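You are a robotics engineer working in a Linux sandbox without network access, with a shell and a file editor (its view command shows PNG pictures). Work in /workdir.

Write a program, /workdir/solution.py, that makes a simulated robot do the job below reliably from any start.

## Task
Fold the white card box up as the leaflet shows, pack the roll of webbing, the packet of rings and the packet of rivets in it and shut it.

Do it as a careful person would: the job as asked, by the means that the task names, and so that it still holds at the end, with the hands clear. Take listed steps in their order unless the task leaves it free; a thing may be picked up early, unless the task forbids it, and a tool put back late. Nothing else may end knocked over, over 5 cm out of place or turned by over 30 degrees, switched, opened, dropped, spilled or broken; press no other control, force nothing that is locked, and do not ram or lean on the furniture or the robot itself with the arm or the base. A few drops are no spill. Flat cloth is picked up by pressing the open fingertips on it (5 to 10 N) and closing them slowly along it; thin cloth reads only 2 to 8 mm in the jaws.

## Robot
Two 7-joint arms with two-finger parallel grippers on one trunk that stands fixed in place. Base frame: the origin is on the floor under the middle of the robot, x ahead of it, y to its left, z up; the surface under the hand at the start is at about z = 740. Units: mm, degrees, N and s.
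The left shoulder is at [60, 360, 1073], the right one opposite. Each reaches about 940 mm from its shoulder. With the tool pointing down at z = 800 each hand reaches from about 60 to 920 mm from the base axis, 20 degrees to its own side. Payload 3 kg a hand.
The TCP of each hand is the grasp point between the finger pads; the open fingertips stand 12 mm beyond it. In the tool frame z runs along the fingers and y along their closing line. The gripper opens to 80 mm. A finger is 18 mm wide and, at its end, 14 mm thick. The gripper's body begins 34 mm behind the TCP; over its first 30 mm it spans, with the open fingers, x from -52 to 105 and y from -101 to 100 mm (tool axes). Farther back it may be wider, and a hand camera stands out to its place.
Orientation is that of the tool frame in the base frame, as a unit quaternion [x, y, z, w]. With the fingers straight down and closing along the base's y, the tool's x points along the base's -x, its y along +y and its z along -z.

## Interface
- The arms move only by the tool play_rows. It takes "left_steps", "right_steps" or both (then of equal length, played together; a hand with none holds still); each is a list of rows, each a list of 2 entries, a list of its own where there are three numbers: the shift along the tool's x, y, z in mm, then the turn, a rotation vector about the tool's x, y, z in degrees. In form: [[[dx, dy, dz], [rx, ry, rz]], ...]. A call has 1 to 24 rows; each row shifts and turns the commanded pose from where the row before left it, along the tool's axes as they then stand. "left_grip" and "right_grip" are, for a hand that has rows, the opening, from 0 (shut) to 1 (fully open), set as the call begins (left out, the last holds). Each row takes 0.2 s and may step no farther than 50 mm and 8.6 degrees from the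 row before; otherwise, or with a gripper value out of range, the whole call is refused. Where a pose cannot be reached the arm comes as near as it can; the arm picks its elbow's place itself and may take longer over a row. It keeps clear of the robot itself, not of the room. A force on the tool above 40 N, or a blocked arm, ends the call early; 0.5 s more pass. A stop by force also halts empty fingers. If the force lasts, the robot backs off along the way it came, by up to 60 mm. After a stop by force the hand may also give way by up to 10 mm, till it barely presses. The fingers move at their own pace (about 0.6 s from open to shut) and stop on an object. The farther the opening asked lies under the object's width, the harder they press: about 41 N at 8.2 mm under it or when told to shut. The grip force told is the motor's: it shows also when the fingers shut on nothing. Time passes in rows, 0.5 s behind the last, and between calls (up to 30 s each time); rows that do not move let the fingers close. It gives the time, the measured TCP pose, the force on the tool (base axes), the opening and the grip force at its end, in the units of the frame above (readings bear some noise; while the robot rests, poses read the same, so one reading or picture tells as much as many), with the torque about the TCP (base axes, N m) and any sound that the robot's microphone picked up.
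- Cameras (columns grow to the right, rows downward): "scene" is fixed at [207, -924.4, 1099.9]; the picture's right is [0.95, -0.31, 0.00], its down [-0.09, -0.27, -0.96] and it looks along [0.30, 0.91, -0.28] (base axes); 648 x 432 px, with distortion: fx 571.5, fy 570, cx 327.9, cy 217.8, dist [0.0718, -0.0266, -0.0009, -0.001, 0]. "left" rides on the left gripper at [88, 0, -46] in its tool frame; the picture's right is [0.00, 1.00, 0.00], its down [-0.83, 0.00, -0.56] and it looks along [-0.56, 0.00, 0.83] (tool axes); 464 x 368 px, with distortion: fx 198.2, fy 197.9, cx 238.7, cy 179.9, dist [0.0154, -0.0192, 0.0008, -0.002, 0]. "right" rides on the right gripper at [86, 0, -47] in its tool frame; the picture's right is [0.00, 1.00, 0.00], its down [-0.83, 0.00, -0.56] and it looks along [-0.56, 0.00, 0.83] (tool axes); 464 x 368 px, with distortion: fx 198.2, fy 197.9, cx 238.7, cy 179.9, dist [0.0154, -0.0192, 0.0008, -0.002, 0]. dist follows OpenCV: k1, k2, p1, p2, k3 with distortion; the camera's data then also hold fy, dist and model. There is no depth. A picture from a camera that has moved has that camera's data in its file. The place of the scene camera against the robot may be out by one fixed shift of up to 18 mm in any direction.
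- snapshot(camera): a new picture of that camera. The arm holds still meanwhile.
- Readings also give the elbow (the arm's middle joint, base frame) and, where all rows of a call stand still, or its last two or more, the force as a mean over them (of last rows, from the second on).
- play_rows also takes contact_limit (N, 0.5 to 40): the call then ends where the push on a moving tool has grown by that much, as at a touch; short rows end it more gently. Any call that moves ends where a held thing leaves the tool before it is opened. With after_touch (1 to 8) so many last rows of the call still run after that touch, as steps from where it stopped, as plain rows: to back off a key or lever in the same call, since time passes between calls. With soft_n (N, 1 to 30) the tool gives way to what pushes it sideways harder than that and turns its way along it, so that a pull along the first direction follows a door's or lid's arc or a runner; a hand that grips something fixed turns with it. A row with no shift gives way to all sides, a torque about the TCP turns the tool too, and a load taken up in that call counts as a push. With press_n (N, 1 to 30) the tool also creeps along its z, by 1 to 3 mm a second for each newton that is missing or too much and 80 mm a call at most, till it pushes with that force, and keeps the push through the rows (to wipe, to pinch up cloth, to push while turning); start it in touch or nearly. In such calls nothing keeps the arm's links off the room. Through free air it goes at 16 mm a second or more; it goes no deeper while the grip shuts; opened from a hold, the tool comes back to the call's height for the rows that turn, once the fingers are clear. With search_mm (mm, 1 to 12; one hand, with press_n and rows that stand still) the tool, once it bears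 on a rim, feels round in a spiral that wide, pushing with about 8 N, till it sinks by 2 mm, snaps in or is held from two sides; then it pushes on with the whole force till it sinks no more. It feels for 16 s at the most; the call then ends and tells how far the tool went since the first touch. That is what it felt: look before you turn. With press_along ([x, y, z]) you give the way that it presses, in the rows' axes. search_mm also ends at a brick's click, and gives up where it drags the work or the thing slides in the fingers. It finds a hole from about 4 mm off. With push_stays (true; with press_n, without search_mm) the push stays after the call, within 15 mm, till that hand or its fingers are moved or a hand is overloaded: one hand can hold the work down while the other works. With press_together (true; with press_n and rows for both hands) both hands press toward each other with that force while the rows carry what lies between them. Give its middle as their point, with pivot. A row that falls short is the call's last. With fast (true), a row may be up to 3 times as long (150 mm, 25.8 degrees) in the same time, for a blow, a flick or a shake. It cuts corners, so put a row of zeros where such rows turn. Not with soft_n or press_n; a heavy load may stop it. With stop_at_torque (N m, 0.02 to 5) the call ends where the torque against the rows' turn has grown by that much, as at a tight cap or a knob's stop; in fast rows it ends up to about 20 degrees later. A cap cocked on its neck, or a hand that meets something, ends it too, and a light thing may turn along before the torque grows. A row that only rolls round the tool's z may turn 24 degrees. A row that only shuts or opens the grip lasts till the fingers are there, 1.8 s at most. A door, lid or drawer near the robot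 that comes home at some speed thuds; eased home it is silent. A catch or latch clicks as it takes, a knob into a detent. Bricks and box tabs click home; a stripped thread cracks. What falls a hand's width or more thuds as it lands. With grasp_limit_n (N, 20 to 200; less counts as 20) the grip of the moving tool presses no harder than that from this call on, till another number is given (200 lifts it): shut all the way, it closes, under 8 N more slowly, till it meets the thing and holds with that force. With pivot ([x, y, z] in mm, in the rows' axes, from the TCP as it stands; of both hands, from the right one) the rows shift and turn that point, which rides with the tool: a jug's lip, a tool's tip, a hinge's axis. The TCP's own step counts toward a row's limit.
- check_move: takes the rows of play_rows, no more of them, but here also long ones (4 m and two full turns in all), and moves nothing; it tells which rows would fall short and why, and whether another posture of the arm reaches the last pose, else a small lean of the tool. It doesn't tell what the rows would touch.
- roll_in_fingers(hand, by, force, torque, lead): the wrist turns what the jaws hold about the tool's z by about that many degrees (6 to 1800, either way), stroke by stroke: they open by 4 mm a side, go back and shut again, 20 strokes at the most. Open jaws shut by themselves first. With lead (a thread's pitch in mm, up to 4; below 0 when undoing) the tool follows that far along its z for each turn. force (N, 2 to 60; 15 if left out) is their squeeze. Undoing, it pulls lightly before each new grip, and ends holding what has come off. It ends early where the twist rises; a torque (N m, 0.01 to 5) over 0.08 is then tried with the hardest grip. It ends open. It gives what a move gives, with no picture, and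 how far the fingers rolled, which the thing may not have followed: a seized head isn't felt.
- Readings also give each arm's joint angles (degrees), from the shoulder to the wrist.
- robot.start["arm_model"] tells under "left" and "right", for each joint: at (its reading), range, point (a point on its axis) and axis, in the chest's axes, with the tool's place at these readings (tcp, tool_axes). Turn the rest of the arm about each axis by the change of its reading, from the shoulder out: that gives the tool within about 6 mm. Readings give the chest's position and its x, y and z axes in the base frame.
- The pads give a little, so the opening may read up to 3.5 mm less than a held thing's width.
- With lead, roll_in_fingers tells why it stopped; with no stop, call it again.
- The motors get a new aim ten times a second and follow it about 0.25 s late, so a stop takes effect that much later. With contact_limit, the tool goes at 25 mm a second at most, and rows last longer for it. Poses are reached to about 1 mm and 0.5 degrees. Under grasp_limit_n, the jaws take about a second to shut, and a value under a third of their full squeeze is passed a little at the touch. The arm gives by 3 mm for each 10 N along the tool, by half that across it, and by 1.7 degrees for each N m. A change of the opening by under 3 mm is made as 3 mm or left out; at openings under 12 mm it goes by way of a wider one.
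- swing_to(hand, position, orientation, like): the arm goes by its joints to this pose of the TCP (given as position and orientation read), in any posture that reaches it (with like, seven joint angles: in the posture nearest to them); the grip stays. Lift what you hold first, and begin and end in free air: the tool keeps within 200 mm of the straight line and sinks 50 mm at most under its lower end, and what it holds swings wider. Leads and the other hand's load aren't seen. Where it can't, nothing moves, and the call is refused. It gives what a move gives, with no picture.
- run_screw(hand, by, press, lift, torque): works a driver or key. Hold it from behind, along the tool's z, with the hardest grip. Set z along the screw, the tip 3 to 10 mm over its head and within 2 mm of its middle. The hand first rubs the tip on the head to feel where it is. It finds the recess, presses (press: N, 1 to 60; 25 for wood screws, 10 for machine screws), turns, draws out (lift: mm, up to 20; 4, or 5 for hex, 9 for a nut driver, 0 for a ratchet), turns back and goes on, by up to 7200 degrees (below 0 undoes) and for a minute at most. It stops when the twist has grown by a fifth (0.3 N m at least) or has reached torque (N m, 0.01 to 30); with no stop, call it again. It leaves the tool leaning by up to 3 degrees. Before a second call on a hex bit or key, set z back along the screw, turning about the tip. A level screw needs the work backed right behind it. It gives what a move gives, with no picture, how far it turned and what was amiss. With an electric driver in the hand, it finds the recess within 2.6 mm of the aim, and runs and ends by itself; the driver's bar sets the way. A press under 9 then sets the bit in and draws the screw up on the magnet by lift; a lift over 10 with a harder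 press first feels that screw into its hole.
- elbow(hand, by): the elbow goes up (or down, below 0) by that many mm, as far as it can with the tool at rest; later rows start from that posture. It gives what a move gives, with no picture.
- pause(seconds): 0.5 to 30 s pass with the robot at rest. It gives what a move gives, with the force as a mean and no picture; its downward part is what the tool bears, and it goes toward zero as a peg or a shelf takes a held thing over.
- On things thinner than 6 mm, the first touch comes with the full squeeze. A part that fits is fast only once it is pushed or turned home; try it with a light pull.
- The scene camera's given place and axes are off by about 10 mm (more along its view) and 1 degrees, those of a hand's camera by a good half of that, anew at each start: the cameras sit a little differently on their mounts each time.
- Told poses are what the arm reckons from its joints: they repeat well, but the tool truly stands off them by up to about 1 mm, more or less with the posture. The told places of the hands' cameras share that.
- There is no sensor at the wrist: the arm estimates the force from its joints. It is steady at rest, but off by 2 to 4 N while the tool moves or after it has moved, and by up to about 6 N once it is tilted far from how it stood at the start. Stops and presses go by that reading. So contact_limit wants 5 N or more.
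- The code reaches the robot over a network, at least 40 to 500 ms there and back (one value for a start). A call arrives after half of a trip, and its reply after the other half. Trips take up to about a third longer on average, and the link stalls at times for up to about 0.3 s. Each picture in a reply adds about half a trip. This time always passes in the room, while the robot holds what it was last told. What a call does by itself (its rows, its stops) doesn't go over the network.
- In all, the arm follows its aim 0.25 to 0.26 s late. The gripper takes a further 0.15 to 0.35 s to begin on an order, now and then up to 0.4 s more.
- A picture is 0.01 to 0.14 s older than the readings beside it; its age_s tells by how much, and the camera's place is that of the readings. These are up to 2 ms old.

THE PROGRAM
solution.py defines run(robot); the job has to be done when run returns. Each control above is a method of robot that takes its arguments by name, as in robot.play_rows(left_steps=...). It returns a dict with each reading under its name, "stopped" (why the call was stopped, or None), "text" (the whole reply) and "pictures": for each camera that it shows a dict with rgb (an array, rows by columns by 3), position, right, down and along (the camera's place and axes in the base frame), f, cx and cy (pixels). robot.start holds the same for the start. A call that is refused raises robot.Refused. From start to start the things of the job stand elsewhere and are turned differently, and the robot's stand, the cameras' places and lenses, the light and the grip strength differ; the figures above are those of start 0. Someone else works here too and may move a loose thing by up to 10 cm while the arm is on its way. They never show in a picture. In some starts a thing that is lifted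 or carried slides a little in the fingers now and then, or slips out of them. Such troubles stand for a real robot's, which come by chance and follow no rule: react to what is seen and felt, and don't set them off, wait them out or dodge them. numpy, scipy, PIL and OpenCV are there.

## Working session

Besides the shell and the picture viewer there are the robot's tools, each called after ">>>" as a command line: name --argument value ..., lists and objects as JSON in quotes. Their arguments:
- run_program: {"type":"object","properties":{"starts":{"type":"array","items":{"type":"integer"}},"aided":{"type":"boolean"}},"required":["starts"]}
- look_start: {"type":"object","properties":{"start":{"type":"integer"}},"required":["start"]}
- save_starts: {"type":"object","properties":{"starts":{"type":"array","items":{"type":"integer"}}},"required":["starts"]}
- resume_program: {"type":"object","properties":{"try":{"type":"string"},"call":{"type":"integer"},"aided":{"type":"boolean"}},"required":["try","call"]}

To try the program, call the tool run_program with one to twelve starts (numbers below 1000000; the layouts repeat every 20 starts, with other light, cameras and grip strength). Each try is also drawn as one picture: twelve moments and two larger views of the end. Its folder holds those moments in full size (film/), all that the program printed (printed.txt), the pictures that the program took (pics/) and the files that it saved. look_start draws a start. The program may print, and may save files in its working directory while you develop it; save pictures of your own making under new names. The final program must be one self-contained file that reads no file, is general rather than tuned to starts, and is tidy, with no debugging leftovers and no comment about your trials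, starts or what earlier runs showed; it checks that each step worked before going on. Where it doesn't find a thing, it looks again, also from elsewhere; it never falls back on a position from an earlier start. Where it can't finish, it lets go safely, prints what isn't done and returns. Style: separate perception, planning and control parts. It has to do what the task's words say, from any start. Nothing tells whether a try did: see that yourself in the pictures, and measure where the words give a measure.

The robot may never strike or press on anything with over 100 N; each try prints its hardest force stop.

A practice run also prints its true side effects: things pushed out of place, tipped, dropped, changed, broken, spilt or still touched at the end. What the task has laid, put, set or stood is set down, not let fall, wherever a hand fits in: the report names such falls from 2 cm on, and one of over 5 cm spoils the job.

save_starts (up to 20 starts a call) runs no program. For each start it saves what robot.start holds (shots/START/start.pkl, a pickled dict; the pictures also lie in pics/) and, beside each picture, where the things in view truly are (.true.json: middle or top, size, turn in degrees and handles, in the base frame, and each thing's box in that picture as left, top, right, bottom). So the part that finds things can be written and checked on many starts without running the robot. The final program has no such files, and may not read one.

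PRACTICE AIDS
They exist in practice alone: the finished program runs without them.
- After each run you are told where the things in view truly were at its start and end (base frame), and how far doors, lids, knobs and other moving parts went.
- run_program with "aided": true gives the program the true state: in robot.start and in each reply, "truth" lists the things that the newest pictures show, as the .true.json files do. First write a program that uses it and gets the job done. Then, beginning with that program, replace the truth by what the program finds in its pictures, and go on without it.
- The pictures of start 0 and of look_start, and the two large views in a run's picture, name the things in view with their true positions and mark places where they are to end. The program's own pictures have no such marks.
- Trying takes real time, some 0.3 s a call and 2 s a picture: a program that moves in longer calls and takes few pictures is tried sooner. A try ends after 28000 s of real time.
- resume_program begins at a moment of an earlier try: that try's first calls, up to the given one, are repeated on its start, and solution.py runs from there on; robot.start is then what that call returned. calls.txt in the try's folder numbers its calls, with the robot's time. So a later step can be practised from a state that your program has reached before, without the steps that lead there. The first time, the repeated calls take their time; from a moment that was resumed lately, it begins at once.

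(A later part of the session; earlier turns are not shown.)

View /workdir/view/ck.png

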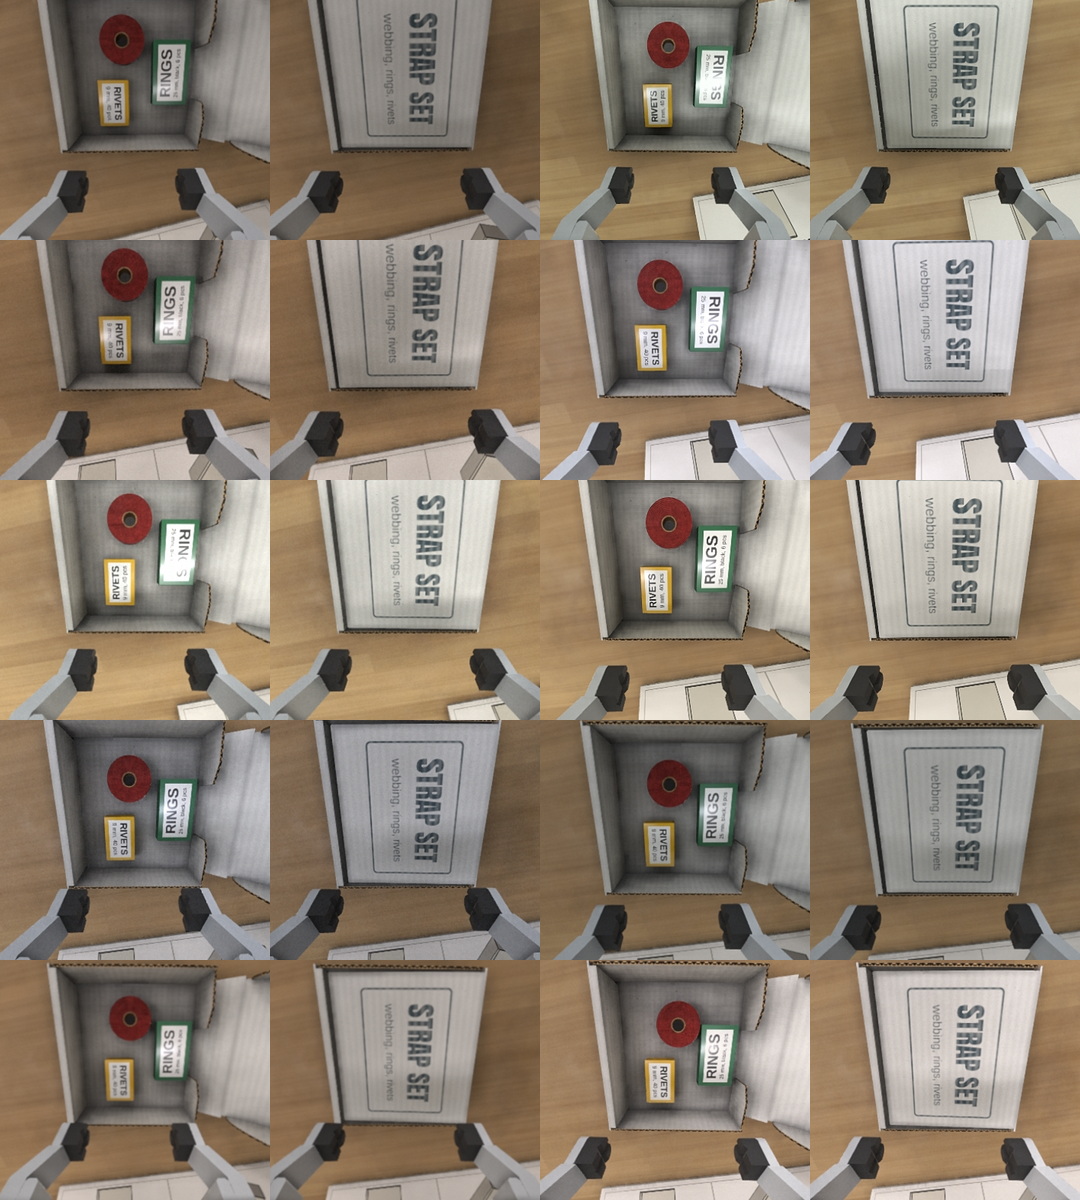

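```bash
cd /workdir && cat dev/build.sh dev/d1.py dev/d4.py dev/lg.sh; grep -n "def work" -A32 src/e_control.py; grep -n "def skim" -A26 src/e_control.py; grep -n "def first_crease" -B2 -A22 src/d_plan.py; grep -n "def bite_pose" -A45 src/d_plan.py
```

```text
#!/bin/bash
# build.sh [driver.py [checkpoint.pkl [first step]]]
cd /workdir; cat src/[a-g]_*.py > solution.py
if [ -n "$1" ]; then cat dev/harness.py dev/dl.py >> solution.py
 if [ -n "$2" ]; then python3 - "$2" >> solution.py <<'P'
import sys,pickle,zlib,base64,re
c=pickle.load(open(sys.argv[1],'rb')); c['n']=int(re.findall(r'c(\d+)\.pkl',sys.argv[1])[0])
print('STATE=',base64.b64encode(zlib.compress(pickle.dumps(c))))
P
 fi
 [ -n "$3" ] && echo "FIRST=$3" >> solution.py
 cat dev/$1 >> solution.py
else grep -v -E '^ *(note|peek|fine)\(' solution.py > s.tmp; mv s.tmp solution.py
fi
python3 -m py_compile solution.py
PEEK=0
def run(robot):
    j=begin(robot); plan=steps(j)
    for name,action in plan[globals().get('FIRST',0):]:
        note('==',name); t=time.time()
        try: action()
        except (GiveUp,Trouble) as e: say('END',name,type(e).__name__,e); break
        if name.startswith('finding'): checkpoint(j); f=j.box.frame; note('found',np.array([f.x,f.y,f.yaw]),[(w.x,w.y,w.yaw) for w in j.stations.values()],'mirror',j.rig.mirror)
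    else: say('DONE')
    j.withdraw()
PEEK=0
def run(robot):
    j=begin(robot); plan=steps(j)
    for name,action in plan[globals().get('FIRST',0):globals().get('LAST',9)]:
        note('==',name)
        try: action()
        except (GiveUp,Trouble) as e: say('END',name,type(e).__name__,e); break
    else: say('DONE')
#!/bin/bash
cd /workdir; for d in $(ls -d runs/* | tail -${1:-1}); do echo "== $d"; grep -v -e straighten -e '  ->' $d/log.txt; done
175:    def work(self, hand, way, gap=None, **options):
176-        """A move in touch with the card.  A jolt, or card that shifts in the jaws, slackens both arms: press anew and go on."""
177-        holder, jolts = other(hand), 0.0
178-        while True:
179-            try:
180-                if jolts and holder in self.bearing_down:
181-                    self.move(holder, [self.bearing_down[holder]], mm=2)
182-                return self.move(hand, way, gap, **options)
183-            except Stopped as stop:
184-                way = stop.rest.get(hand, way)
185-                jolts += 0.4 if "left the tool" in str(stop) else 1
186-                if jolts >= 3:
187-                    raise
188-
189-    def touch(self, hand, way, force, gap=None):
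190-        """Move gently till something is met; tells whether it was."""
191-        try:
192-            self.move(hand, way, gap, mm=3, contact_limit=force)
193-        except Stopped:
194-            return True
195-        return False
196-
197-    def skim(self, hand, pose_at, floor, height):
198-        """Bring the fingertips down to this height over the floor, as measured.  Gives the aim that it took."""
199-        aim = height
200-        for _ in range(6):
201-            self.work(hand, [pose_at(aim)], mm=0.5)
202-            excess = self.lowest_tip(hand) - floor - height
203-            if excess < 0.1:
204-                break
205-            aim -= min(0.6, excess + 0.2)
206-        return aim
207-
197:    def skim(self, hand, pose_at, floor, height):
198-        """Bring the fingertips down to this height over the floor, as measured.  Gives the aim that it took."""
199-        aim = height
200-        for _ in range(6):
201-            self.work(hand, [pose_at(aim)], mm=0.5)
202-            excess = self.lowest_tip(hand) - floor - height
203-            if excess < 0.1:
204-                break
205-            aim -= min(0.6, excess + 0.2)
206-        return aim
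207-
208-    def travel(self, hand, goal, gap=None, height=0.0):
209-        """Up, across and down to a pose."""
210-        height = max(height, self.headroom)
211-        if hand in self.inexact:
212-            self.move(hand, [at_height(self.aim[hand], max(height, self.aim[hand][2]))])
213-            self.fix_aim(hand)
214-        start = self.aim[hand]
215-        if gap is not None or not np.allclose(start, goal, atol=0.01):
216-            self.move(hand, [at_height(start, max(height, start[2])), at_height(goal, max(height, goal[2])), goal], gap)
217-
218-    def bear_down(self, hand, prop, frame):
219-        """Press the fingertips on the card and leave them there."""
220-        if prop.elbow_drop:
221-            self.travel(hand, at_height(prop.over(frame, 0), TRAVEL_HEIGHT), prop.gap)
222-            self.spread_elbow(hand, prop.elbow_drop)
223-        self.travel(hand, prop.over(frame, 6), prop.gap)
123-
124-
125:def first_crease(frame):
126-    """The near side, with the hands' parts chosen so that the arms do not cross."""
127-    return NEAR_SIDE.swapped() if frame.yaw > 0 else NEAR_SIDE
128-
129-
130-def choose_first_place(site, start):
131-    """The nearest place at which both hands can fold the blank's near side without turning it."""
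132-    crease = first_crease(start)
133-
134-    def cost(frame):
135-        room = min(site.room(frame.to_work(rim_points(NEAR_SIDE_ZONE))).min(), site.room(frame.to_work(BLANK_OUTLINE)).min() + 10)
136-        support = site.support(frame.to_work([(-135, -15), (-135, 15)])).min()
137-        cramp = LEAST_REACH + 15 - reach(crease.hand, frame, (-165, 50 * outward(crease.hand)))
138-        shortfall = max(0, 15 - room) + max(0, -support) + max(0, cramp) + max(0, abs(frame.y) - 115) + max(0, frame.x - 700)
139-        return 5 * shortfall + abs(start.to_local(frame.origin)).sum()
140-
141-    return min((start.carry(Frame(dx, dy)) for dx in range(-100, 101, 10) for dy in range(-250, 251, 10)), key=cost)
142-
143-
144-def plan_slide(site, start, goal):
145-    """The blank's places on the way to the goal, bowed toward the robot where it would brush something."""
146-    def way(bow):
147-        return [Frame(start.x + t * (goal.x - start.x) - bow * sin(180 * t), start.y + t * (goal.y - start.y),
447:def bite_pose(crease, hinge, reach, z):
448-    """The shut fingers' back toward the hinge, with its lowest edge at this reach and height."""
449-    return hinge.pose([reach, 0, z], crease.bite_turn, (-3, 0), [0, -FINGER_THICKNESS * sin(crease.bite_turn), TIP[2]])
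450-
451-
452-def plan_bite(crease, hinge):
453-    """Friction on its edge lifts the flat panel while the finger aims along an arc inside that edge."""
454-    radius, top = crease.depth - BITE, crease.bite_to
455-    arc = [bite_pose(crease, hinge, *(radius * heading(a) + 0.5 * heading(a - 90) + [-BITE_GIVE, CARD / 2]))
456-           for a in np.arange(3, top + 1, 3)]
457-    clear = crease.depth * sin(top) + 8
458-    return arc, [bite_pose(crease, hinge, reach, clear) for reach in (crease.depth * cos(top) + 3, crease.depth + 8)]
459-
460-
461-def plan_stroke(crease, hinge, angle, peak):
462-    """The fingers' side gets behind the raised panel and lays it over.  Gives the way in, over and out."""
463-    def pose(reach, z, lean=0.0):
464-        aside = crease.stroke_lean * np.clip((z - 3) / 25, 0, 1)
465-        return hinge.pose([reach, crease.stroke_at, z], 0, (lean, aside), [-FINGER_WIDTH / 2, 0, TIP[2]])
466-
467-    depth, first = crease.depth + 0.5, np.clip(angle - 15, 25, 70)
468-
469-    def height(a):
470-        return max(3, CARD / 2 + depth * sin(a) - np.interp(a, [25, 50, 90], [19, 16, 11]))
471-
472-    way_in = [pose(depth * cos(first) + 13, z) for z in (depth + 12, height(first))]
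473-    over = [pose(depth * cos(first) + 3, height(first))]
474-    over += [pose((depth - 2) * cos(a) + CARD / 2 * sin(a), height(a)) for a in np.arange(first, 90, 5)]
475-    over += [pose(*((depth - 11) * heading(a) + CARD / 2 * heading(a - 90) + [0, CARD / 2]), min(8, (a - 90) / 4))
476-             for a in [*np.arange(90, peak, 5), peak, peak, peak]]
477-    return way_in, over, over[-3::-3][1:5] + [pose(depth / 2, depth + 10)]
478-
479-
480-FRONT, BACK = -1, 1
481-EAR_HAND = {FRONT: RIGHT, BACK: LEFT}
482-EAR_HOLDER = {FRONT: Prop((0, 190), 90, (0, 12), edge=9), BACK: Prop((0, -165), 270, (0, -12), edge=9)}
483-EAR_PEAK, EAR_REST = 171.0, 84.0
484-
485-
486-def ear_name(sign, end):
487-    return part(sign, "front ear" if end == FRONT else "back ear")
488-
489-
490-def plan_ear(frame, sign, end):
491-    """One finger of the open hand sweeps the ear in and goes back with it as it springs.  Gives the way in and the sweep."""
492-    hinge = np.array([sign * (SIDE_HINGE + 1), end * EAR_HINGE])
```

```bash
cd /workdir && cat dev/harness.py | head -90; sed -n 60,122p src/d_plan.py; sed -n 100,175p src/e_control.py; sed -n 218,250p src/e_control.py; (cat dev/d4.py; echo "LAST=3") > dev/d4c.py; bash dev/build.sh d4c.py
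```

```text
# ---- development harness
import pickle, time
np.set_printoptions(precision=1, suppress=True, linewidth=200)
AB={'ls':'side','rs':'side','lfe':'front ear','rfe':'front ear','lbe':'back ear','rbe':'back ear','llw':'wing','rlw':'wing','fw':'front wall','wt':'rim','iw':'inner wall','bw':'back wall','l':'lid','lf':'flap'}
class Spy:
    def __init__(s,robot): s.r=robot; s.start=robot.start; s.Refused=robot.Refused; s.n=0; s.T={}; s.fresh={}; s.pic=None; s.note(robot.start); s.log=open('log.txt','w'); s.tr=open('trace.txt','w'); s.old={}
    def note(s,rep):
        t=rep.get('truth')
        if t:
            s.fresh={x['name']:x for x in (t.get('things',t) if isinstance(t,dict) else t)}; s.T.update(s.fresh)
    def __getattr__(s,k):
        def call(**a):
            rep=getattr(s.r,k)(**a); s.n+=1; s.note(rep)
            if 'left_elbow' in rep:
                import traceback; st=[f.name for f in traceback.extract_stack() if f.name not in('call','_call','_ask','play','move','<lambda>','persist','<module>','run','run_path','_run_code','_run_module_code','_run_module_as_main','succeeds')]
                print(s.n,k,'/'.join(st[-2:]),*[f"| {h[0]} p{np.round(rep[h+'_position']).astype(int)-[0,0,740]} q{np.round(rep[h+'_joint angles']).astype(int)} e{np.round(rep[h+'_elbow']).astype(int)-[0,0,740]}" for h in HANDS],file=s.tr,flush=True)
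            if k=='snapshot': s.pic=rep['pictures'][a['camera']]
            if rep.get('stopped') and 'contact_limit' not in a or 'short by' in rep['text']:
                import traceback; st=[f.name for f in traceback.extract_stack() if f.name not in('call','_call','_ask','play','move','<lambda>','persist','<module>','run','run_path','_run_code','_run_module_code','_run_module_as_main')]
                m=re.search(r'.*short by.*',rep['text']); say(f'[{s.n}] STOP',st[-3:],str(rep['stopped'] or m.group())[:140])
            for l in rep['text'].splitlines():
                if 'leant' in l or 'thud' in l: say(f'[{s.n}]',l)
            return rep
        return call
def say(*a):
    print(*a)
def note(*a):
    print(f'[{SPY.n}]',*a,file=SPY.log,flush=True)
def truth_angles(m):
    out={}
    for n,t in SPY.fresh.items():
        if n.startswith('white card box ') and 'now' in t:
            ab=''.join(w[0] for w in n[15:].split()); name=AB[ab]
            if name in('side','front ear','back ear','wing'): name=part((1 if ab[0]=='r' else -1)*m,name)
            out[name]=t['now']
    if 'tilt' in SPY.fresh.get('white card box',{}): out['base']=SPY.fresh['white card box']['tilt']
    return out
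def truth_frame(m):
    t=SPY.fresh.get('white card box')
    a=t and t.get('tilt',0); return t and Frame(t['centre'][0],t['centre'][1]*m,wrap(t['yaw']*m,180)).carry(Frame(0,-86.6*(1-cos(a))))
def short(d): return ' '.join(''.join(w[0] for w in k.split())+{'flap':'p','wing':'g'}.get(k.split()[-1],'')+f'={v:.0f}' for k,v in d.items())
def peek(tag=''):
    if not globals().get('PEEK',1): return
    SPY.snapshot(camera='scene'); a={k:round(v) for k,v in truth_angles(JOB.rig.mirror).items()}; f=truth_frame(JOB.rig.mirror)
    note('  peek',tag,short({k:v for k,v in a.items() if SPY.old.get(k,0)!=v}),f and f'box {f.x:.0f} {f.y:.0f} {f.yaw:.0f}',*[f'{h[0]} lag{JOB.rig.lag(h)} F{np.array(JOB.rig.reading(h,"wrist_force"))}' for h in HANDS if JOB.rig.aim[h][2]<100]); SPY.old.update(a)
_look=Rig.look
def look(s,hand):
    v=_look(s,hand); a=s.arm(hand)
    pickle.dump(dict(pic=SPY.pic,pose=s.measured(hand),gap=s.gap(hand),mirror=s.mirror,arm=a,mount=s.mounts[a].copy(),truth=SPY.fresh,angles=truth_angles(s.mirror),
                     box=JOB.box and (JOB.box.frame.x,JOB.box.frame.y,JOB.box.frame.yaw,JOB.box.angles)),open(f'v{SPY.n:03d}.pkl','wb'))
    return v
Rig.look=look
_inspect=Job.inspect
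def inspect(s,*a,**k):
    before=s.box.angles; old=dict(SPY.old); v=_inspect(s,*a,**k); f=s.box.frame; t=truth_frame(s.rig.mirror); A=truth_angles(s.rig.mirror); SPY.old.update({k:round(v) for k,v in A.items()})
    note(f'inspect t={s.rig.reply["time"]:.0f} box {f.x:.1f} {f.y:.1f} {f.yaw:.1f}',t and f'err {f.x-t.x:.1f} {f.y-t.y:.1f} {f.yaw-t.yaw:.1f}','| est',short({k:v for k,v in s.box.angles.items() if before.get(k)!=v}),'| true',short({k:v for k,v in A.items() if abs(v-old.get(k,0))>1.5}))
    if s.packed: note('    goods',*[f'{g.name[-6:]} {s.box.frame.to_local(p.frame.origin)[:2]} {wrap(p.frame.yaw-f.yaw,180):.0f} h{p.goods.height} m{p.misfit:.1f}' for g,p in s.places.items()])
    checkpoint(s); return v
Job.inspect=inspect
def checkpoint(s):
    pickle.dump(dict(mirror=s.rig.mirror,mounts=s.rig.mounts,aim=s.rig.aim,packed=[GOODS.index(g) for g in s.packed],box=(s.box.frame.x,s.box.frame.y,s.box.frame.yaw,s.box.angles),
        loose={GOODS.index(g):(v.frame.x,v.frame.y,v.frame.yaw) for g,v in s.places.items()},
        site=s.site and (s.site._room.clip(-120,250).astype(np.float16),s.site._support.clip(-120,250).astype(np.float16))),open(f'c{SPY.n:03d}.pkl','wb'))
def begin(robot):
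    global SPY,JOB
    SPY=Spy(robot)
    if 'left_position' not in robot.start: SPY.start=robot.pause(seconds=.5)
    JOB=j=Job(SPY)
    if 'STATE' in globals():
        import base64,zlib; c=pickle.loads(zlib.decompress(base64.b64decode(STATE))); SPY.n=c['n']
        j.rig.mirror=c['mirror']; j.rig.mounts=c['mounts']; j.rig.aim=c['aim']; j.rig.inexact=set(); j.box=Box(Frame(*c['box'][:3]),c['box'][3])
        j.packed={GOODS[i] for i in c.get('packed',[])}
        j.places={GOODS[i]:Sighting(GOODS[i],Frame(*v),1) for i,v in c['loose'].items()}
        j.site=Site.__new__(Site); j.site.map=TableMap([]); j.site._room,j.site._support=[x.astype(float) for x in c['site']]; j.stations=choose_stations(j.site)
        if 'left_position' not in robot.start: SPY.n+=1
    return j
    def room(self, points):
        """Distance to the nearest thing that must stay where it is."""
        return self._value(self._room, points)

    def support(self, points):
        """Distance in from the table's edge."""
        return self._value(self._support, points)

    def distance_to(self, bodies, points):
        return self._value(self.signed_distance(self.map.footprint(bodies)), points)


def reach(hand, frame, spot):
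    return np.linalg.norm(frame.to_work(spot) - SHOULDER[hand])


@dataclass(frozen=True, eq=False)
class Station:
    """What a kind of work asks of the box's place, in the box's frame.

    The hands have to reach `spots` and need `room`, `ground` has to be cleared of the goods, and the
    `lane` along which these are carried has to lie over the table.
    """
    spots: tuple
    room: tuple = HAND_ZONE
    ground: tuple = FINGER_ZONE
    lane: tuple = ((0, 0),)


# Behind the raised lid, along its near side, and in over the side wall.
LANE = ((-160, 385), (-160, 45))

NEAR_WORK = Station(((LEFT, (-150, 245)), (RIGHT, (-137, -66)), (RIGHT, (0, -250)), (RIGHT, (100, 221))))
FAR_TRAY_WORK = Station(((LEFT, (143, 62)), (RIGHT, (0, -205))),
                        HAND_ZONE + (rectangle((0, 252), (-90, 90)), rectangle((0, 205), (-200, 200))))
FAR_WING_WORK = Station(((RIGHT, (152, 242)),), HAND_ZONE + (rectangle((0, 240), (190, 275)),))
TIPPING = Station(((RIGHT, (-92, -52)), (RIGHT, (-92, 440))), (rectangle((-200, 135), (-170, 350)),), ())
PACKING = Station(((LEFT, LANE[0]), (LEFT, (45, -30)), (RIGHT, (0, -190))), (rectangle((-265, 105), (-350, 480)),),
                  (rectangle((-180, 180), (-110, 360)),), LANE)


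def choose_stations(site):
    """For each kind of work a place on the table with room for the hands and an easy reach; one for all if it will do."""
    frames = [Frame(x, WORK_Y + dy, WORK_YAW + turn) for x in range(340, 720, 5) for dy in (35, 15, 0, -15, -35, -60, -90, -120)
              for turn in (-5, 0, 5)]

    def best(station, favourite):
        hands = np.vstack([rim_points(zone) for zone in station.room])

        def cost(frame):
            room = site.room(frame.to_work(hands)).min()
            support = site.support(frame.to_work(BODY_ZONE)).min()
            overhang = max(0, 20 - support, 35 - site.support(frame.to_work(station.lane)).min())
            reaches = np.array([reach(hand, frame, spot) for hand, spot in station.spots])
            strain = (0.3 * (EASY_REACH - reaches).clip(0) + (LEAST_REACH - reaches).clip(0) + 5 * (reaches - MOST_REACH).clip(0)).sum()
            return (max(0, 12 - room) ** 2 + 0.5 * max(0, 30 - room) + 0.2 * overhang ** 2 + 0.3 * max(0, 70 - support)
                    + strain + 0.1 * abs(frame.x - 480) + 0.5 * abs(frame.y - WORK_Y) + 3 * abs(frame.yaw - WORK_YAW)
                    - 25 * (frame == favourite))

        return min(frames, key=cost)

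    near = best(NEAR_WORK, None)
    return {NEAR_WORK: near, **{station: best(station, near) for station in (FAR_TRAY_WORK, FAR_WING_WORK, TIPPING, PACKING)}}
    def _swing(self, hand, like):
        pose = self.aim[hand]
        self._call(self.robot.swing_to, hand=self.arm(hand), like=[float(angle) for angle in like],
                   position=(self.flip @ pose[:3] + [0, 0, TABLE_Z]).tolist(),
                   orientation=Rotation.from_matrix(self.flip @ attitude(pose) @ self.flip).as_quat().tolist())
        self.inexact.discard(hand)

    def fix_aim(self, hand):
        """Rows are relative; after a stop, tell the arm its pose outright so that both agree on it."""
        if hand in self.inexact:
            self._swing(hand, self.reading(hand, "joint angles"))

    def straighten(self, hand):
        """An elbow that has wandered sideways would bring the forearms together: stand it upright again."""
        for _ in range(3):
            joints = self.reading(hand, "joint angles")
            self._swing(hand, [0, joints[1], 0, joints[3], 0, joints[5], 0])
            if abs(self.reading(hand, "joint angles")[4]) < 8:
                break

    def spread_elbow(self, hand, drop):
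        """Swing the elbow out and down, which turns the forearm away from the other hand."""
        joints = np.array(self.reading(hand, "joint angles"))
        self._swing(hand, joints + (20 - joints[2]) * np.array([-1, 0, 1, 0, 0, 0, 0]))
        self._call(self.robot.elbow, hand=self.arm(hand), by=-drop)
        self._swing(hand, self.reading(hand, "joint angles"))

    def _rows(self, start, poses):
        rows = []
        for pose in poses:
            axes = attitude(start)
            turn = Rotation.from_matrix(self.flip @ axes.T @ attitude(pose) @ self.flip).as_rotvec(degrees=True)
            rows.append([(self.flip @ axes.T @ (pose - start)[:3]).tolist(), turn.tolist()])
            start = pose
        return rows

    def play(self, ways, gaps=None, mm=40.0, degrees=8.3, **options):
        """Take the hands through their poses together; raises Stopped where that ends early."""
        dense = densify([[self.aim[hand], *way] for hand, way in ways.items()], mm, degrees)
        dense = densify([[self.aim[hand], *(uncramped(hand, pose) for pose in way)] for hand, way in zip(ways, dense)], 48, 8.9)
        ways = dict(zip(ways, dense))
        for first in range(0, dense.shape[1], 24):
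            arguments = dict(options)
            for hand, way in ways.items():
                arguments[self.arm(hand) + "_steps"] = self._rows(self.aim[hand], way[first:first + 24])
                if (gaps or {}).get(hand) is not None:
                    arguments[self.arm(hand) + "_grip"] = float(np.clip(gaps[hand] / WIDE_OPEN, 0, 1))
            self._call(self.robot.play_rows, **arguments)
            for hand, way in ways.items():
                self.aim[hand] = way[first:first + 24][-1]
            short = re.search(r".*short by.*", self.reply["text"])
            if self.reply["stopped"] or short:
                reason = str(self.reply["stopped"] or short.group())
                self._lose_aim(HANDS if self.reply["stopped"] else ways)
                row = re.search(r"row (\d+)", reason)
                done = first + (int(row.group(1)) - 1 if row else 0)
                raise Stopped(reason, {hand: way[done:] for hand, way in ways.items()})

    def move(self, hand, way, gap=None, **options):
        self.play({hand: way}, {hand: gap}, **options)

    def grip(self, hand, gap, rows=5, **options):
        self.move(hand, [self.aim[hand]] * rows, gap, **options)

    @contextmanager
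    def pinching(self, hand, name, force, opening, thickness=CARD):
        """Hold a wall by its faces, and let go of it whatever happens."""
        try:
            self.work(hand, [self.aim[hand]] * 6, 0, grasp_limit_n=force)
            if not -2 < self.gap(hand) - thickness < 3.2:
                raise Trouble(f"the fingers missed the {name}")
            yield
        finally:
            self.grip(hand, opening, grasp_limit_n=200)

    def work(self, hand, way, gap=None, **options):
    def bear_down(self, hand, prop, frame):
        """Press the fingertips on the card and leave them there."""
        if prop.elbow_drop:
            self.travel(hand, at_height(prop.over(frame, 0), TRAVEL_HEIGHT), prop.gap)
            self.spread_elbow(hand, prop.elbow_drop)
        self.travel(hand, prop.over(frame, 6), prop.gap)
        self.bearing_down[hand] = prop.aim(hand, frame)
        self.work(hand, [prop.over(frame, 0.5), self.bearing_down[hand]], mm=2)
        if not 0.25 * prop.depth < self.lag(hand)[2] < prop.depth + 5:
            raise Trouble("the fingers do not bear on the card")

    def let_up(self, hand):
        """Back out along the fingers."""
        self.bearing_down.pop(hand, None)
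        return backed(self.aim[hand], 14)

    def lift_off(self, hand):
        """Back out and rise.  A hand that leans toward the robot stands up on the way, or the arm would fold into itself."""
        clear = self.let_up(hand)
        if self.aim[hand][2] < TRAVEL_HEIGHT - 1:
            top = at_height(clear, max(TRAVEL_HEIGHT, clear[2]))
            self.work(hand, [clear, leant(top, [max(0, -top[4]), 0])])

    def unfold(self, hand):
        """Free an arm that has come too near the robot's body."""
        self.move(hand, [leant(self.aim[hand], 12 * unit(self.aim[hand][:2] - SHOULDER[hand]))])
```

>>> run_program --starts '[154,134]' --aided true

```text
start 154: the program ran to its end; ended at 240 s after 123 calls; force stops 1, the hardest at 40 N; side effects: none; picture: runs/132_start154/film.png
truly, at the start (base frame, mm): white card box middle [443.0, -92.0, 741.0], turned -13.0 degrees; roll of webbing middle [371.0, -347.0, 750.0], turned -65.0 degrees; white card box inside top [444.0, -90.0, 743.0], turned -13.0 degrees; packet of rings middle [647.0, -286.0, 750.0], turned 109.0 degrees; packet of rivets middle [654.0, 347.0, 750.0], turned -61.0 degrees; white card box inner wall middle [406.0, -257.0, 741.0], turned to -0.0 degrees (shut 90.0, open 0.0); white card box wall top middle [412.0, -230.0, 741.0], turned to -0.0 degrees (shut 90.0, open 0.0); white card box back wall middle [468.0, 18.0, 741.0], turned to -0.0 degrees (shut 90.0, open 0.0); white card box right front ear middle [532.0, -228.0, 741.0], turned to -0.0 degrees (shut 90.0, open 0.0); white card box front wall middle [418.0, -201.0, 741.0], turned to -0.0 degrees (shut 90.0, open 0.0); white card box lid middle [492.0, 122.0, 741.0], turned to 0.0 degrees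 (shut 90.0, open 0.0); white card box right lid wing middle [597.0, 101.0, 741.0], turned to 0.0 degrees (shut 90.0, open 0.0); white card box right back ear middle [582.0, -9.0, 741.0], turned to 0.0 degrees (shut 90.0, open 0.0); white card box left lid wing middle [388.0, 149.0, 741.0], turned to 0.0 degrees (shut 90.0, open 0.0); white card box left back ear middle [354.0, 43.0, 741.0], turned to 0.0 degrees (shut 90.0, open 0.0); white card box right side middle [557.0, -118.0, 741.0], turned to 0.0 degrees (shut 90.0, open 0.0)
truly, at the end (base frame, mm): white card box middle [450.0, -94.0, 742.0], turned -13.0 degrees; roll of webbing middle [476.0, -376.0, 750.0], turned -65.0 degrees; white card box inside top [450.0, -92.0, 743.0], turned -13.0 degrees; packet of rings middle [668.0, -312.0, 750.0], turned 109.0 degrees; packet of rivets middle [654.0, 347.0, 750.0], turned -61.0 degrees; white card box lid flap middle [525.0, 219.0, 741.0], turned to 0.0 degrees (shut 90.0, open 0.0); white card box right side middle [564.0, -121.0, 742.0], turned to 0.4 degrees (shut 90.0, open 0.0); white card box left side middle [361.0, -73.0, 767.0], turned to 89.6 degrees (shut 90.0, open 0.0); white card box right back ear middle [589.0, -13.0, 742.0], turned to 0.1 degrees (shut 90.0, open 0.0); white card box back wall middle [476.0, 15.0, 742.0], turned to -0.0 degrees (shut 90.0, open 0.0); white card box right front ear middle [537.0, -231.0, 742.0], turned to 0.0 degrees (shut 90.0, open 0.0); white card box front wall middle [424.0, -203.0, 742.0], turned to 0.0 degrees (shut 90.0, open 0.0); white card box left back ear middle [374.0, 36.0, 767.0], turned to -24.8 degrees (shut 90.0, open 0.0); white card box wall top middle [417.0, -231.0, 742.0], turned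 to -0.0 degrees (shut 90.0, open 0.0); white card box left lid wing middle [398.0, 147.0, 742.0], turned to 0.0 degrees (shut 90.0, open 0.0); white card box left front ear middle [321.0, -175.0, 767.0], turned to -29.2 degrees (shut 90.0, open 0.0)
truly, parts that move: white card box inner wall turns from 90 (shut) to 0 (open) degrees: -0 at the start, -0 to -0 on the way, -0 at the end; white card box wall top turns from 90 (shut) to 0 (open) degrees: -0 at the start, -0 to -0 on the way, -0 at the end; white card box back wall turns from 90 (shut) to 0 (open) degrees: -0 at the start, -0 to 0.1 on the way, -0 at the end; white card box right front ear turns from 90 (shut) to 0 (open) degrees: -0 at the start, -0 to -0 on the way, 0 at the end; white card box front wall turns from 90 (shut) to 0 (open) degrees: -0 at the start, -0 to -0 on the way, 0 at the end; white card box lid turns from 90 (shut) to 0 (open) degrees: 0 at the start, 0 to 0 on the way, 0 at the end; white card box right lid wing turns from 90 (shut) to 0 (open) degrees: 0 at the start, 0 to 0.1 on the way, 0.1 at the end; white card box right back ear turns from 90 (shut) to 0 (open) degrees: 0 at the start, 0 to 0.1 on the way, 0.1 at the end
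[77] STOP ['act', 'stroke', 'bite'] stopped in row 2 (right hand): the force on the tool passed its limit at 40 N (the readings are from after the stop); the commanded pose is 
folding the near side: stopped in row 2 (right hand): the force on the tool passed its limit at 40 N (the readings are from after the stop); the commanded pose is now the measured one
DONE

start 134: the program ran to its end; ended at 220 s after 112 calls; force stops 1, the hardest at 40 N; side effects: none; picture: runs/132_start134/film.png
truly, at the start (base frame, mm): white card box middle [443.0, -92.0, 741.0], turned -13.0 degrees; roll of webbing middle [371.0, -347.0, 750.0], turned -65.0 degrees; white card box inside top [444.0, -90.0, 743.0], turned -13.0 degrees; packet of rings middle [647.0, -286.0, 750.0], turned 109.0 degrees; packet of rivets middle [654.0, 347.0, 750.0], turned -61.0 degrees; white card box right front ear middle [532.0, -228.0, 741.0], turned to -0.0 degrees (shut 90.0, open 0.0); white card box inner wall middle [406.0, -257.0, 741.0], turned to -0.0 degrees (shut 90.0, open 0.0); white card box wall top middle [412.0, -230.0, 741.0], turned to -0.0 degrees (shut 90.0, open 0.0); white card box front wall middle [418.0, -201.0, 741.0], turned to -0.0 degrees (shut 90.0, open 0.0); leaflet middle [781.0, 27.0, 873.0], turned -90.0 degrees; white card box right side middle [557.0, -118.0, 741.0], turned to 0.0 degrees (shut 90.0, open 0.0); white card box right lid wing middle [597.0, 101.0, 741.0], turned to 0.0 degrees (shut 90.0, open 0.0); white card box lid middle [492.0, 122.0, 741.0], turned to 0.0 degrees (shut 90.0, open 0.0); white card box right back ear middle [582.0, -9.0, 741.0], turned to 0.0 degrees (shut 90.0, open 0.0); white card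 box lid flap middle [514.0, 222.0, 741.0], turned to 0.0 degrees (shut 90.0, open 0.0); white card box left front ear middle [304.0, -176.0, 741.0], turned to -0.0 degrees (shut 90.0, open 0.0)
truly, at the end (base frame, mm): white card box middle [448.0, -93.0, 741.0], turned -14.0 degrees; roll of webbing middle [474.0, -377.0, 750.0], turned -65.0 degrees; white card box inside top [448.0, -91.0, 743.0], turned -14.0 degrees; packet of rings middle [668.0, -312.0, 750.0], turned 109.0 degrees; packet of rivets middle [654.0, 347.0, 750.0], turned -61.0 degrees; white card box lid flap middle [523.0, 220.0, 741.0], turned to 0.0 degrees (shut 90.0, open 0.0); white card box right side middle [562.0, -120.0, 742.0], turned to 0.2 degrees (shut 90.0, open 0.0); white card box right back ear middle [588.0, -12.0, 742.0], turned to 0.1 degrees (shut 90.0, open 0.0); white card box left side middle [358.0, -71.0, 767.0], turned to 89.5 degrees (shut 90.0, open 0.0); white card box back wall middle [474.0, 16.0, 742.0], turned to 0.0 degrees (shut 90.0, open 0.0); white card box right front ear middle [535.0, -230.0, 742.0], turned to 0.0 degrees (shut 90.0, open 0.0); white card box front wall middle [421.0, -202.0, 742.0], turned to 0.1 degrees (shut 90.0, open 0.0); white card box left back ear middle [372.0, 38.0, 767.0], turned to -24.8 degrees (shut 90.0, open 0.0); white card box wall top middle [414.0, -230.0, 742.0], turned to -0.0 degrees (shut 90.0, open 0.0); white card box left lid wing middle [396.0, 149.0, 742.0], turned to 0.0 degrees (shut 90.0, open 0.0); white card box left front ear middle [319.0, -174.0, 767.0], turned to -29.2 degrees (shut 90.0, open 0.0)
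truly, parts that move: white card box right front ear turns from 90 (shut) to 0 (open) degrees: -0 at the start, -0 to -0 on the way, 0 at the end; white card box inner wall turns from 90 (shut) to 0 (open) degrees: -0 at the start, -0 to -0 on the way, -0 at the end; white card box wall top turns from 90 (shut) to 0 (open) degrees: -0 at the start, -0 to -0 on the way, -0 at the end; white card box front wall turns from 90 (shut) to 0 (open) degrees: -0 at the start, -0 to 0.1 on the way, 0.1 at the end; white card box right side turns from 90 (shut) to 0 (open) degrees: 0 at the start, 0 to 0.2 on the way, 0.2 at the end; white card box right lid wing turns from 90 (shut) to 0 (open) degrees: 0 at the start, 0 to 0 on the way, 0 at the end; white card box lid turns from 90 (shut) to 0 (open) degrees: 0 at the start, 0 to 0 on the way, -0 at the end; white card box right back ear turns from 90 (shut) to 0 (open) degrees: 0 at the start, 0 to 0.1 on the way, 0.1 at the end
[66] STOP ['act', 'stroke', 'bite'] stopped in row 2 (right hand): the force on the tool passed its limit at 40 N (the readings are from after the stop); the commanded pose is 
folding the near side: stopped in row 2 (right hand): the force on the tool passed its limit at 40 N (the readings are from after the stop); the commanded pose is now the measured one
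DONE
```

```bash
cd /workdir && bash dev/lg.sh 2; sed -n '58,82p' runs/132_start154/trace.txt | cut -c1-220; grep -n "class Crease" -A50 src/d_plan.py; grep -n "^NEAR_SIDE\b" -B3 -A12 src/d_plan.py; grep -n "def uncramped" -A14 src/*.py; grep -n "def lowest_tip" -A10 src/e_control.py; grep -n "^BITE" src/*.py
```

```text
== runs/132_start134
[0] == finding the box
[20] == drawing the box within reach
[20] first place Frame(x=np.float64(444.40315951620397), y=np.float64(-91.46371400417213), yaw=np.float64(-12.837819952355217), z=np.float64(0.0))
[28] picked roll of webbing 52.2 52 Frame(x=np.float64(372.9374482199095), y=np.float64(-346.4598273431685), yaw=np.float64(3.015432409043085), z=0.0) 1.0
[28] carry [[-13, -265, 15], [20, -276, 15], [64, -273, 15]]
[35] rides 0.37 8932
[43] picked packet of rings 45.2 46 Frame(x=np.float64(648.0799725514962), y=np.float64(-286.5239266341612), yaw=np.float64(108.25914187198448), z=0.0) 0.4
[43] carry [[242, -145, 15], [267, -165, 15]]
[49] == folding the near side
[53] approach 0.94 [ 0.8 -1.   0. ] 0.2
[65] bite near side dz 0.00 z 0.4 then 0.2 resisted 5.9
[78] track 0.99
[78] inspect t=140 box 447.6 -91.6 -12.8 err 1.6 1.4 0.2 | est ns=-0 nfe=0 nbe=1 | true 
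[82] track 1.0
[82] second look {'near side': 2, 'near front ear': -1, 'near back ear': 1}
[86] approach 0.91 [ 0.2 -2.   0. ] 0.1
[97] bite near side dz -0.20 z 0.9 then 0.8 resisted 5.3
[98]    left 4.4
[112] track 0.99
[112] inspect t=220 box 448.9 -91.9 -13.6 err 0.9 1.1 0.4 | est ns=89 nfe=-29 nbe=-25 | true ns=90 nbe=-25 nfe=-29
== runs/132_start154
[0] == finding the box
[20] == drawing the box within reach
[20] first place Frame(x=np.float64(443.49721971709954), y=np.float64(-92.2393198842191), yaw=np.float64(-12.858429330728573), z=np.float64(0.0))
[28] picked roll of webbing 52.4 52 Frame(x=np.float64(370.9129904972147), y=np.float64(-347.08375533469655), yaw=np.float64(0.5118057261507325), z=0.0) 0.9
[28] carry [[-14, -265, 15], [16, -276, 15], [55, -273, 15], [95, -269, 15]]
[35] rides 0.35 8163
[49] picked packet of rings 45.2 46 Frame(x=np.float64(647.3747969913343), y=np.float64(-286.73508437018654), yaw=np.float64(108.44379852586405), z=0.0) 0.4
[49] carry [[242, -144, 15], [268, -164, 15]]
[55] == folding the near side
[65] approach 0.94 [-0.3 -1.5  0. ] 0.1
[76] bite near side dz -0.03 z 0.9 then 0.7 resisted 4.3
[89] track 0.99
[89] inspect t=157 box 447.4 -92.9 -12.8 err -0.6 0.1 0.2 | est ns=-1 nfe=-1 nbe=1 | true 
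[93] track 0.99
[93] second look {'near side': 1, 'near front ear': -1, 'near back ear': 1}
[97] approach 0.95 [-0.4 -1.1  0. ] 0.0
[108] bite near side dz 0.00 z 0.9 then 0.6 resisted 4.8
[109]    left 4.5
[123] track 1.0
[123] inspect t=240 box 449.5 -93.8 -13.5 err -0.5 0.2 -0.5 | est ns=89 nfe=-29 nbe=-25 | true ns=90 nbe=-25 nfe=-29
73 play_rows bite/work | l p[312 -50  15] q[ 38  29  16 136 -19  19 -32] e[221 203 570] | r p[ 473 -129   17] q[ -17   38   39  131  -27   35 -125] e[ 309 -382  543]
74 play_rows stroke/bite | l p[290 -44  15] q[ 40  28  16 139 -20  17 -30] e[213 203 575] | r p[ 473 -129   17] q[ -17   38   39  131  -27   35 -125] e[ 309 -382  543]
75 play_rows skim/work | l p[291 -45  14] q[ 40  28  16 139 -20  17 -30] e[214 201 573] | r p[ 473 -129   17] q[ -17   38   39  131  -27   35 -125] e[ 309 -382  543]
76 play_rows bite/work | l p[297 -46  14] q[ 40  29  16 138 -18  18 -32] e[214 200 572] | r p[ 474 -130   17] q[ -17   38   39  131  -27   35 -125] e[ 310 -382  543]
77 play_rows stroke/bite | l p[298 -46  14] q[ 40  29  16 138 -18  18 -32] e[215 201 573] | r p[ 474 -130   17] q[ -17   38   39  131  -27   35 -125] e[ 309 -382  543]
78 play_rows lift_off/work | l p[298 -46  13] q[ 40  29  15 138 -18  18 -32] e[215 200 572] | r p[ 478 -131  109] q[ -27   26   52  133  -16   44 -130] e[ 252 -386  596]
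79 play_rows rest/travel | l p[298 -46  13] q[ 40  29  16 138 -18  18 -32] e[215 200 572] | r p[ 478 -131  109] q[ -27   26   52  133  -16   44 -130] e[ 253 -386  595]
80 swing_to fix_aim/_swing | l p[298 -46  13] q[ 40  29  16 138 -18  18 -32] e[215 200 572] | r p[ 478 -131  110] q[ -28   26   52  133  -16   44 -131] e[ 251 -386  596]
81 play_rows rest/travel | l p[298 -46  13] q[ 40  29  16 138 -18  18 -32] e[215 200 572] | r p[ 480 -360  212] q[-41 -14  42 150  15  42 -11] e[  82 -306  654]
82 swing_to straighten/_swing | l p[298 -46  13] q[ 40  29  16 138 -18  18 -32] e[215 200 572] | r p[ 481 -360  212] q[ -2 -11   3 151   1  40  -1] e[  82 -357  659]
83 play_rows lift_off/work | l p[298 -46 110] q[ 32  13  26 141  -7  30 -40] e[162 253 624] | r p[ 480 -360  212] q[ -3 -11   3 151   1  40  -1] e[  82 -357  659]
84 play_rows rest/travel | l p[299 -47 110] q[ 32  13  26 141  -7  30 -39] e[162 253 624] | r p[ 480 -360  212] q[ -3 -11   3 151   1  40  -1] e[  82 -357  659]
85 swing_to fix_aim/_swing | l p[299 -47 110] q[ 32  13  26 141  -7  30 -39] e[162 253 624] | r p[ 480 -360  212] q[ -3 -11   3 151   1  40  -1] e[  82 -357  659]
86 play_rows rest/travel | l p[480 361 212] q[ -2 -11   2 151   1  40   0] e[ 81 358 659] | r p[ 481 -360  212] q[ -3 -11   3 151   1  40  -1] e[  82 -357  659]
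87 swing_to straighten/_swing | l p[480 360 212] q[ -2 -11   2 151   1  40   0] e[ 81 358 659] | r p[ 481 -360  212] q[ -3 -11   3 151   1  40  -1] e[  82 -357  659]
88 play_rows view_from_above/travel | l p[480 360 212] q[ -2 -11   2 151   1  40   0] e[ 81 358 659] | r p[510 -94 262] q[ 10   8  17 118  10  69  36] e[ 176 -314  635]
90 play_rows rest/travel | l p[480 360 211] q[ -2 -11   2 151   1  40   0] e[ 81 358 659] | r p[ 480 -360  212] q[ -3 -11   3 151   1  40   0] e[  80 -357  659]
91 swing_to straighten/_swing | l p[480 360 211] q[ -2 -11   2 151   1  40   0] e[ 81 358 659] | r p[ 480 -359  212] q[ -3 -11   3 151   1  40   0] e[  81 -357  659]
92 play_rows inspect_crease/travel | l p[308 -32 261] q[ 22  -4  30 132  18  64  42] e[ 91 302 653] | r p[ 480 -360  212] q[ -3 -11   3 151   1  40   0] e[  82 -357  659]
94 play_rows rest/travel | l p[480 360 211] q[ -2 -11   2 151   1  40   0] e[ 81 358 659] | r p[ 480 -360  212] q[ -3 -11   3 151   1  40   0] e[  81 -357  659]
95 swing_to straighten/_swing | l p[480 360 211] q[ -2 -11   2 151   1  40   0] e[ 81 358 659] | r p[ 480 -360  212] q[ -3 -11   3 151   1  40   0] e[  81 -357  659]
96 play_rows approach/travel | l p[316 -52 110] q[ 31  15  25 139  -9  30 -40] e[174 250 619] | r p[ 480 -360  212] q[ -3 -11   3 151   1  40   0] e[  81 -357  659]
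98 play_rows take_stand/travel | l p[317 -52  22] q[ 38  28  16 136 -17  20 -34] e[219 205 573] | r p[ 480 -360  212] q[ -3 -11   3 151   1  40   0] e[  81 -357  659]
99 play_rows bear_down/travel | l p[317 -52  22] q[ 38  28  16 136 -17  20 -34] e[218 205 573] | r p[ 478 -131  110] q[  12   16   14  133    9   44 -148] e[ 217 -306  614]
100 swing_to spread_elbow/_swing | l p[317 -52  22] q[ 38  28  16 136 -17  20 -34] e[218 205 573] | r p[ 478 -132  110] q[   9   16   17  133    7   44 -147] e[ 219 -311  614]
403:class Crease:
404-    """How a flat panel is raised: bent to `peak`, it has to stay at `least` or more.
405-
406-    `hinge` lies in the box's frame, with x out over the panel.
407-    """
408-    name: str
409-    hand: str
410-    hinge: Frame
411-    depth: float
412-    holder: Prop
413-    bite_turn: float = -90.0
414-    bite_to: float = 57.0
415-    stroke_at: float = 0.0
416-    stroke_lean: float = 0.0
417-    peak: float = 0.0
418-    dwell: float = 0.0
419-    least: float = 0.0
420-
421-    def swapped(self):
422-        """The mirror image of this fold, in which the hands change parts."""
423-        (x, y), hinge = self.holder.place, self.hinge
424-        return replace(self, hand=other(self.hand), hinge=Frame(hinge.x, -hinge.y, 360 - hinge.yaw),
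425-                       holder=replace(self.holder, place=(x, -y), turn=360 - self.holder.turn),
426-                       bite_turn=-self.bite_turn, stroke_at=-self.stroke_at, stroke_lean=-self.stroke_lean)
427-
428-
429-def lateral_crease(sign, name, hinge, depth, holder_y, stroke_at, peak, dwell, least):
430-    """A panel on the far or near side; the hands lean apart so that the forearms pass each other."""
431-    far = sign == FAR
432-    holder = Prop((-42 * sign, holder_y), 180 if far else 360, (-16 * sign, 0), brace=(1.3 * sign, 0), edge=9,
433-                  elbow_drop=0 if far else 20)
434-    return Crease(part(sign, name), RIGHT if far else LEFT, Frame(sign * hinge[0], hinge[1], 360 if far else 180), depth,
435-                  holder, stroke_at=stroke_at, stroke_lean=-12, peak=peak, dwell=dwell, least=least)
436-
437-
438-FAR_SIDE, NEAR_SIDE = (lateral_crease(sign, "side", (SIDE_HINGE, -12 * sign), 51.1, 30 * sign, -38, 166, 4, 81)
439-                       for sign in (FAR, NEAR))
440-FAR_WING = lateral_crease(FAR, "wing", (WING_HINGE, 242), 42.6, 263, -14, 171, 0, 86)
441-NEAR_WING = lateral_crease(NEAR, "wing", (WING_HINGE, 264), 42.6, 221, -10, 169, 0, 86)
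442-FLAP = Crease("flap", LEFT, Frame(0, FLAP_HINGE, 90), TUCK_DEPTH, Prop((0, 165), 270), bite_turn=90, peak=148, least=72)
443-INNER_WALL = Crease("inner wall", RIGHT, Frame(0, -141, 270), 53.6, Prop((0, 121), 90, (0, 10), edge=9), bite_to=68)
444-BITE, BITE_GIVE, BITE_BELOW = 7.0, 1.2, 15.0
445-
446-
447-def bite_pose(crease, hinge, reach, z):
448-    """The shut fingers' back toward the hinge, with its lowest edge at this reach and height."""
449-    return hinge.pose([reach, 0, z], crease.bite_turn, (-3, 0), [0, -FINGER_THICKNESS * sin(crease.bite_turn), TIP[2]])
450-
451-
452-def plan_bite(crease, hinge):
453-    """Friction on its edge lifts the flat panel while the finger aims along an arc inside that edge."""
src/d_plan.py:202:def uncramped(hand, pose):
src/d_plan.py-203-    """The pose, leant away from the shoulder about the fingertips where the elbow would have to fold too far."""
src/d_plan.py-204-    wrist = tool_point(pose, np.array([0, 0, -WRIST_BEHIND_TCP]))
src/d_plan.py-205-    away = wrist[:2] - SHOULDER[hand]
src/d_plan.py-206-    span = np.interp(pose[2], [25, 120], [208, 252])
src/d_plan.py-207-    lack = 95 + np.sqrt(max(0, span ** 2 - (wrist[2] - SHOULDER_HEIGHT) ** 2)) - np.linalg.norm(away)
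src/d_plan.py-208-    return leant(pose, np.degrees(max(0, lack) / (WRIST_BEHIND_TCP + TIP[2])) * unit(away))
src/d_plan.py-209-
src/d_plan.py-210-
src/d_plan.py-211-def view_pose(place, turn, height, lean=18.0):
src/d_plan.py-212-    """The pose whose camera stands over a place and looks nearly straight down."""
src/d_plan.py-213-    direction = heading(turn)
src/d_plan.py-214-    return Frame().pose(np.r_[np.asarray(place)[:2] - 72 * direction, height], turn, -lean * direction)
src/d_plan.py-215-
src/d_plan.py-216-
64:    def lowest_tip(self, hand):
65-        pose = self.measured(hand)
66-        return min(tool_point(pose, np.array([x, y, 12.0]))[2] for x in (-9, 9) for y in (-14, 14))
67-
68-    def look(self, hand):
69-        arm = self.arm(hand)
70-        picture = self._ask(self.robot.snapshot, camera=arm)["pictures"][arm]
71-        return View(picture, self.measured(hand), self.gap(hand), self.mirror, self.mounts[arm])
72-
73-    def mirror_frame(self):
74-        self.mirror = -self.mirror
src/d_plan.py:444:BITE, BITE_GIVE, BITE_BELOW = 7.0, 1.2, 15.0
```

```bash
cd /workdir && cp dev/final_0410.py solution.py && python3 -m py_compile solution.py && grep -n -E "truth|open\(|pickle|note\(|peek\(|fine\(" solution.py; grep -n "^import\|^from" solution.py; sed -n 1,22p solution.py
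```

```text
8:import re
9:from contextlib import contextmanager
10:from dataclasses import dataclass, field, replace
11:from functools import partial
12:from itertools import product
14:import cv2
15:import numpy as np
16:from scipy import ndimage
17:from scipy.optimize import least_squares
18:from scipy.spatial.transform import Rotation
"""Fold a card mailer box, pack three things in it and shut it.

Everything is reckoned in the work frame: the base frame with z counted from the table, mirrored
when needed so that the lid lies on the side of the hand called LEFT.  A hand's pose is the vector
[x, y, z, turn, lean_x, lean_y]: the TCP, the bearing of the tool's x (the camera's side) and the
lean of the hand's back.  Units are mm, degrees and N.
"""
import re
from contextlib import contextmanager
from dataclasses import dataclass, field, replace
from functools import partial
from itertools import product

import cv2
import numpy as np
from scipy import ndimage
from scipy.optimize import least_squares
from scipy.spatial.transform import Rotation

# ======================================================================================
# Geometry
# ======================================================================================
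```

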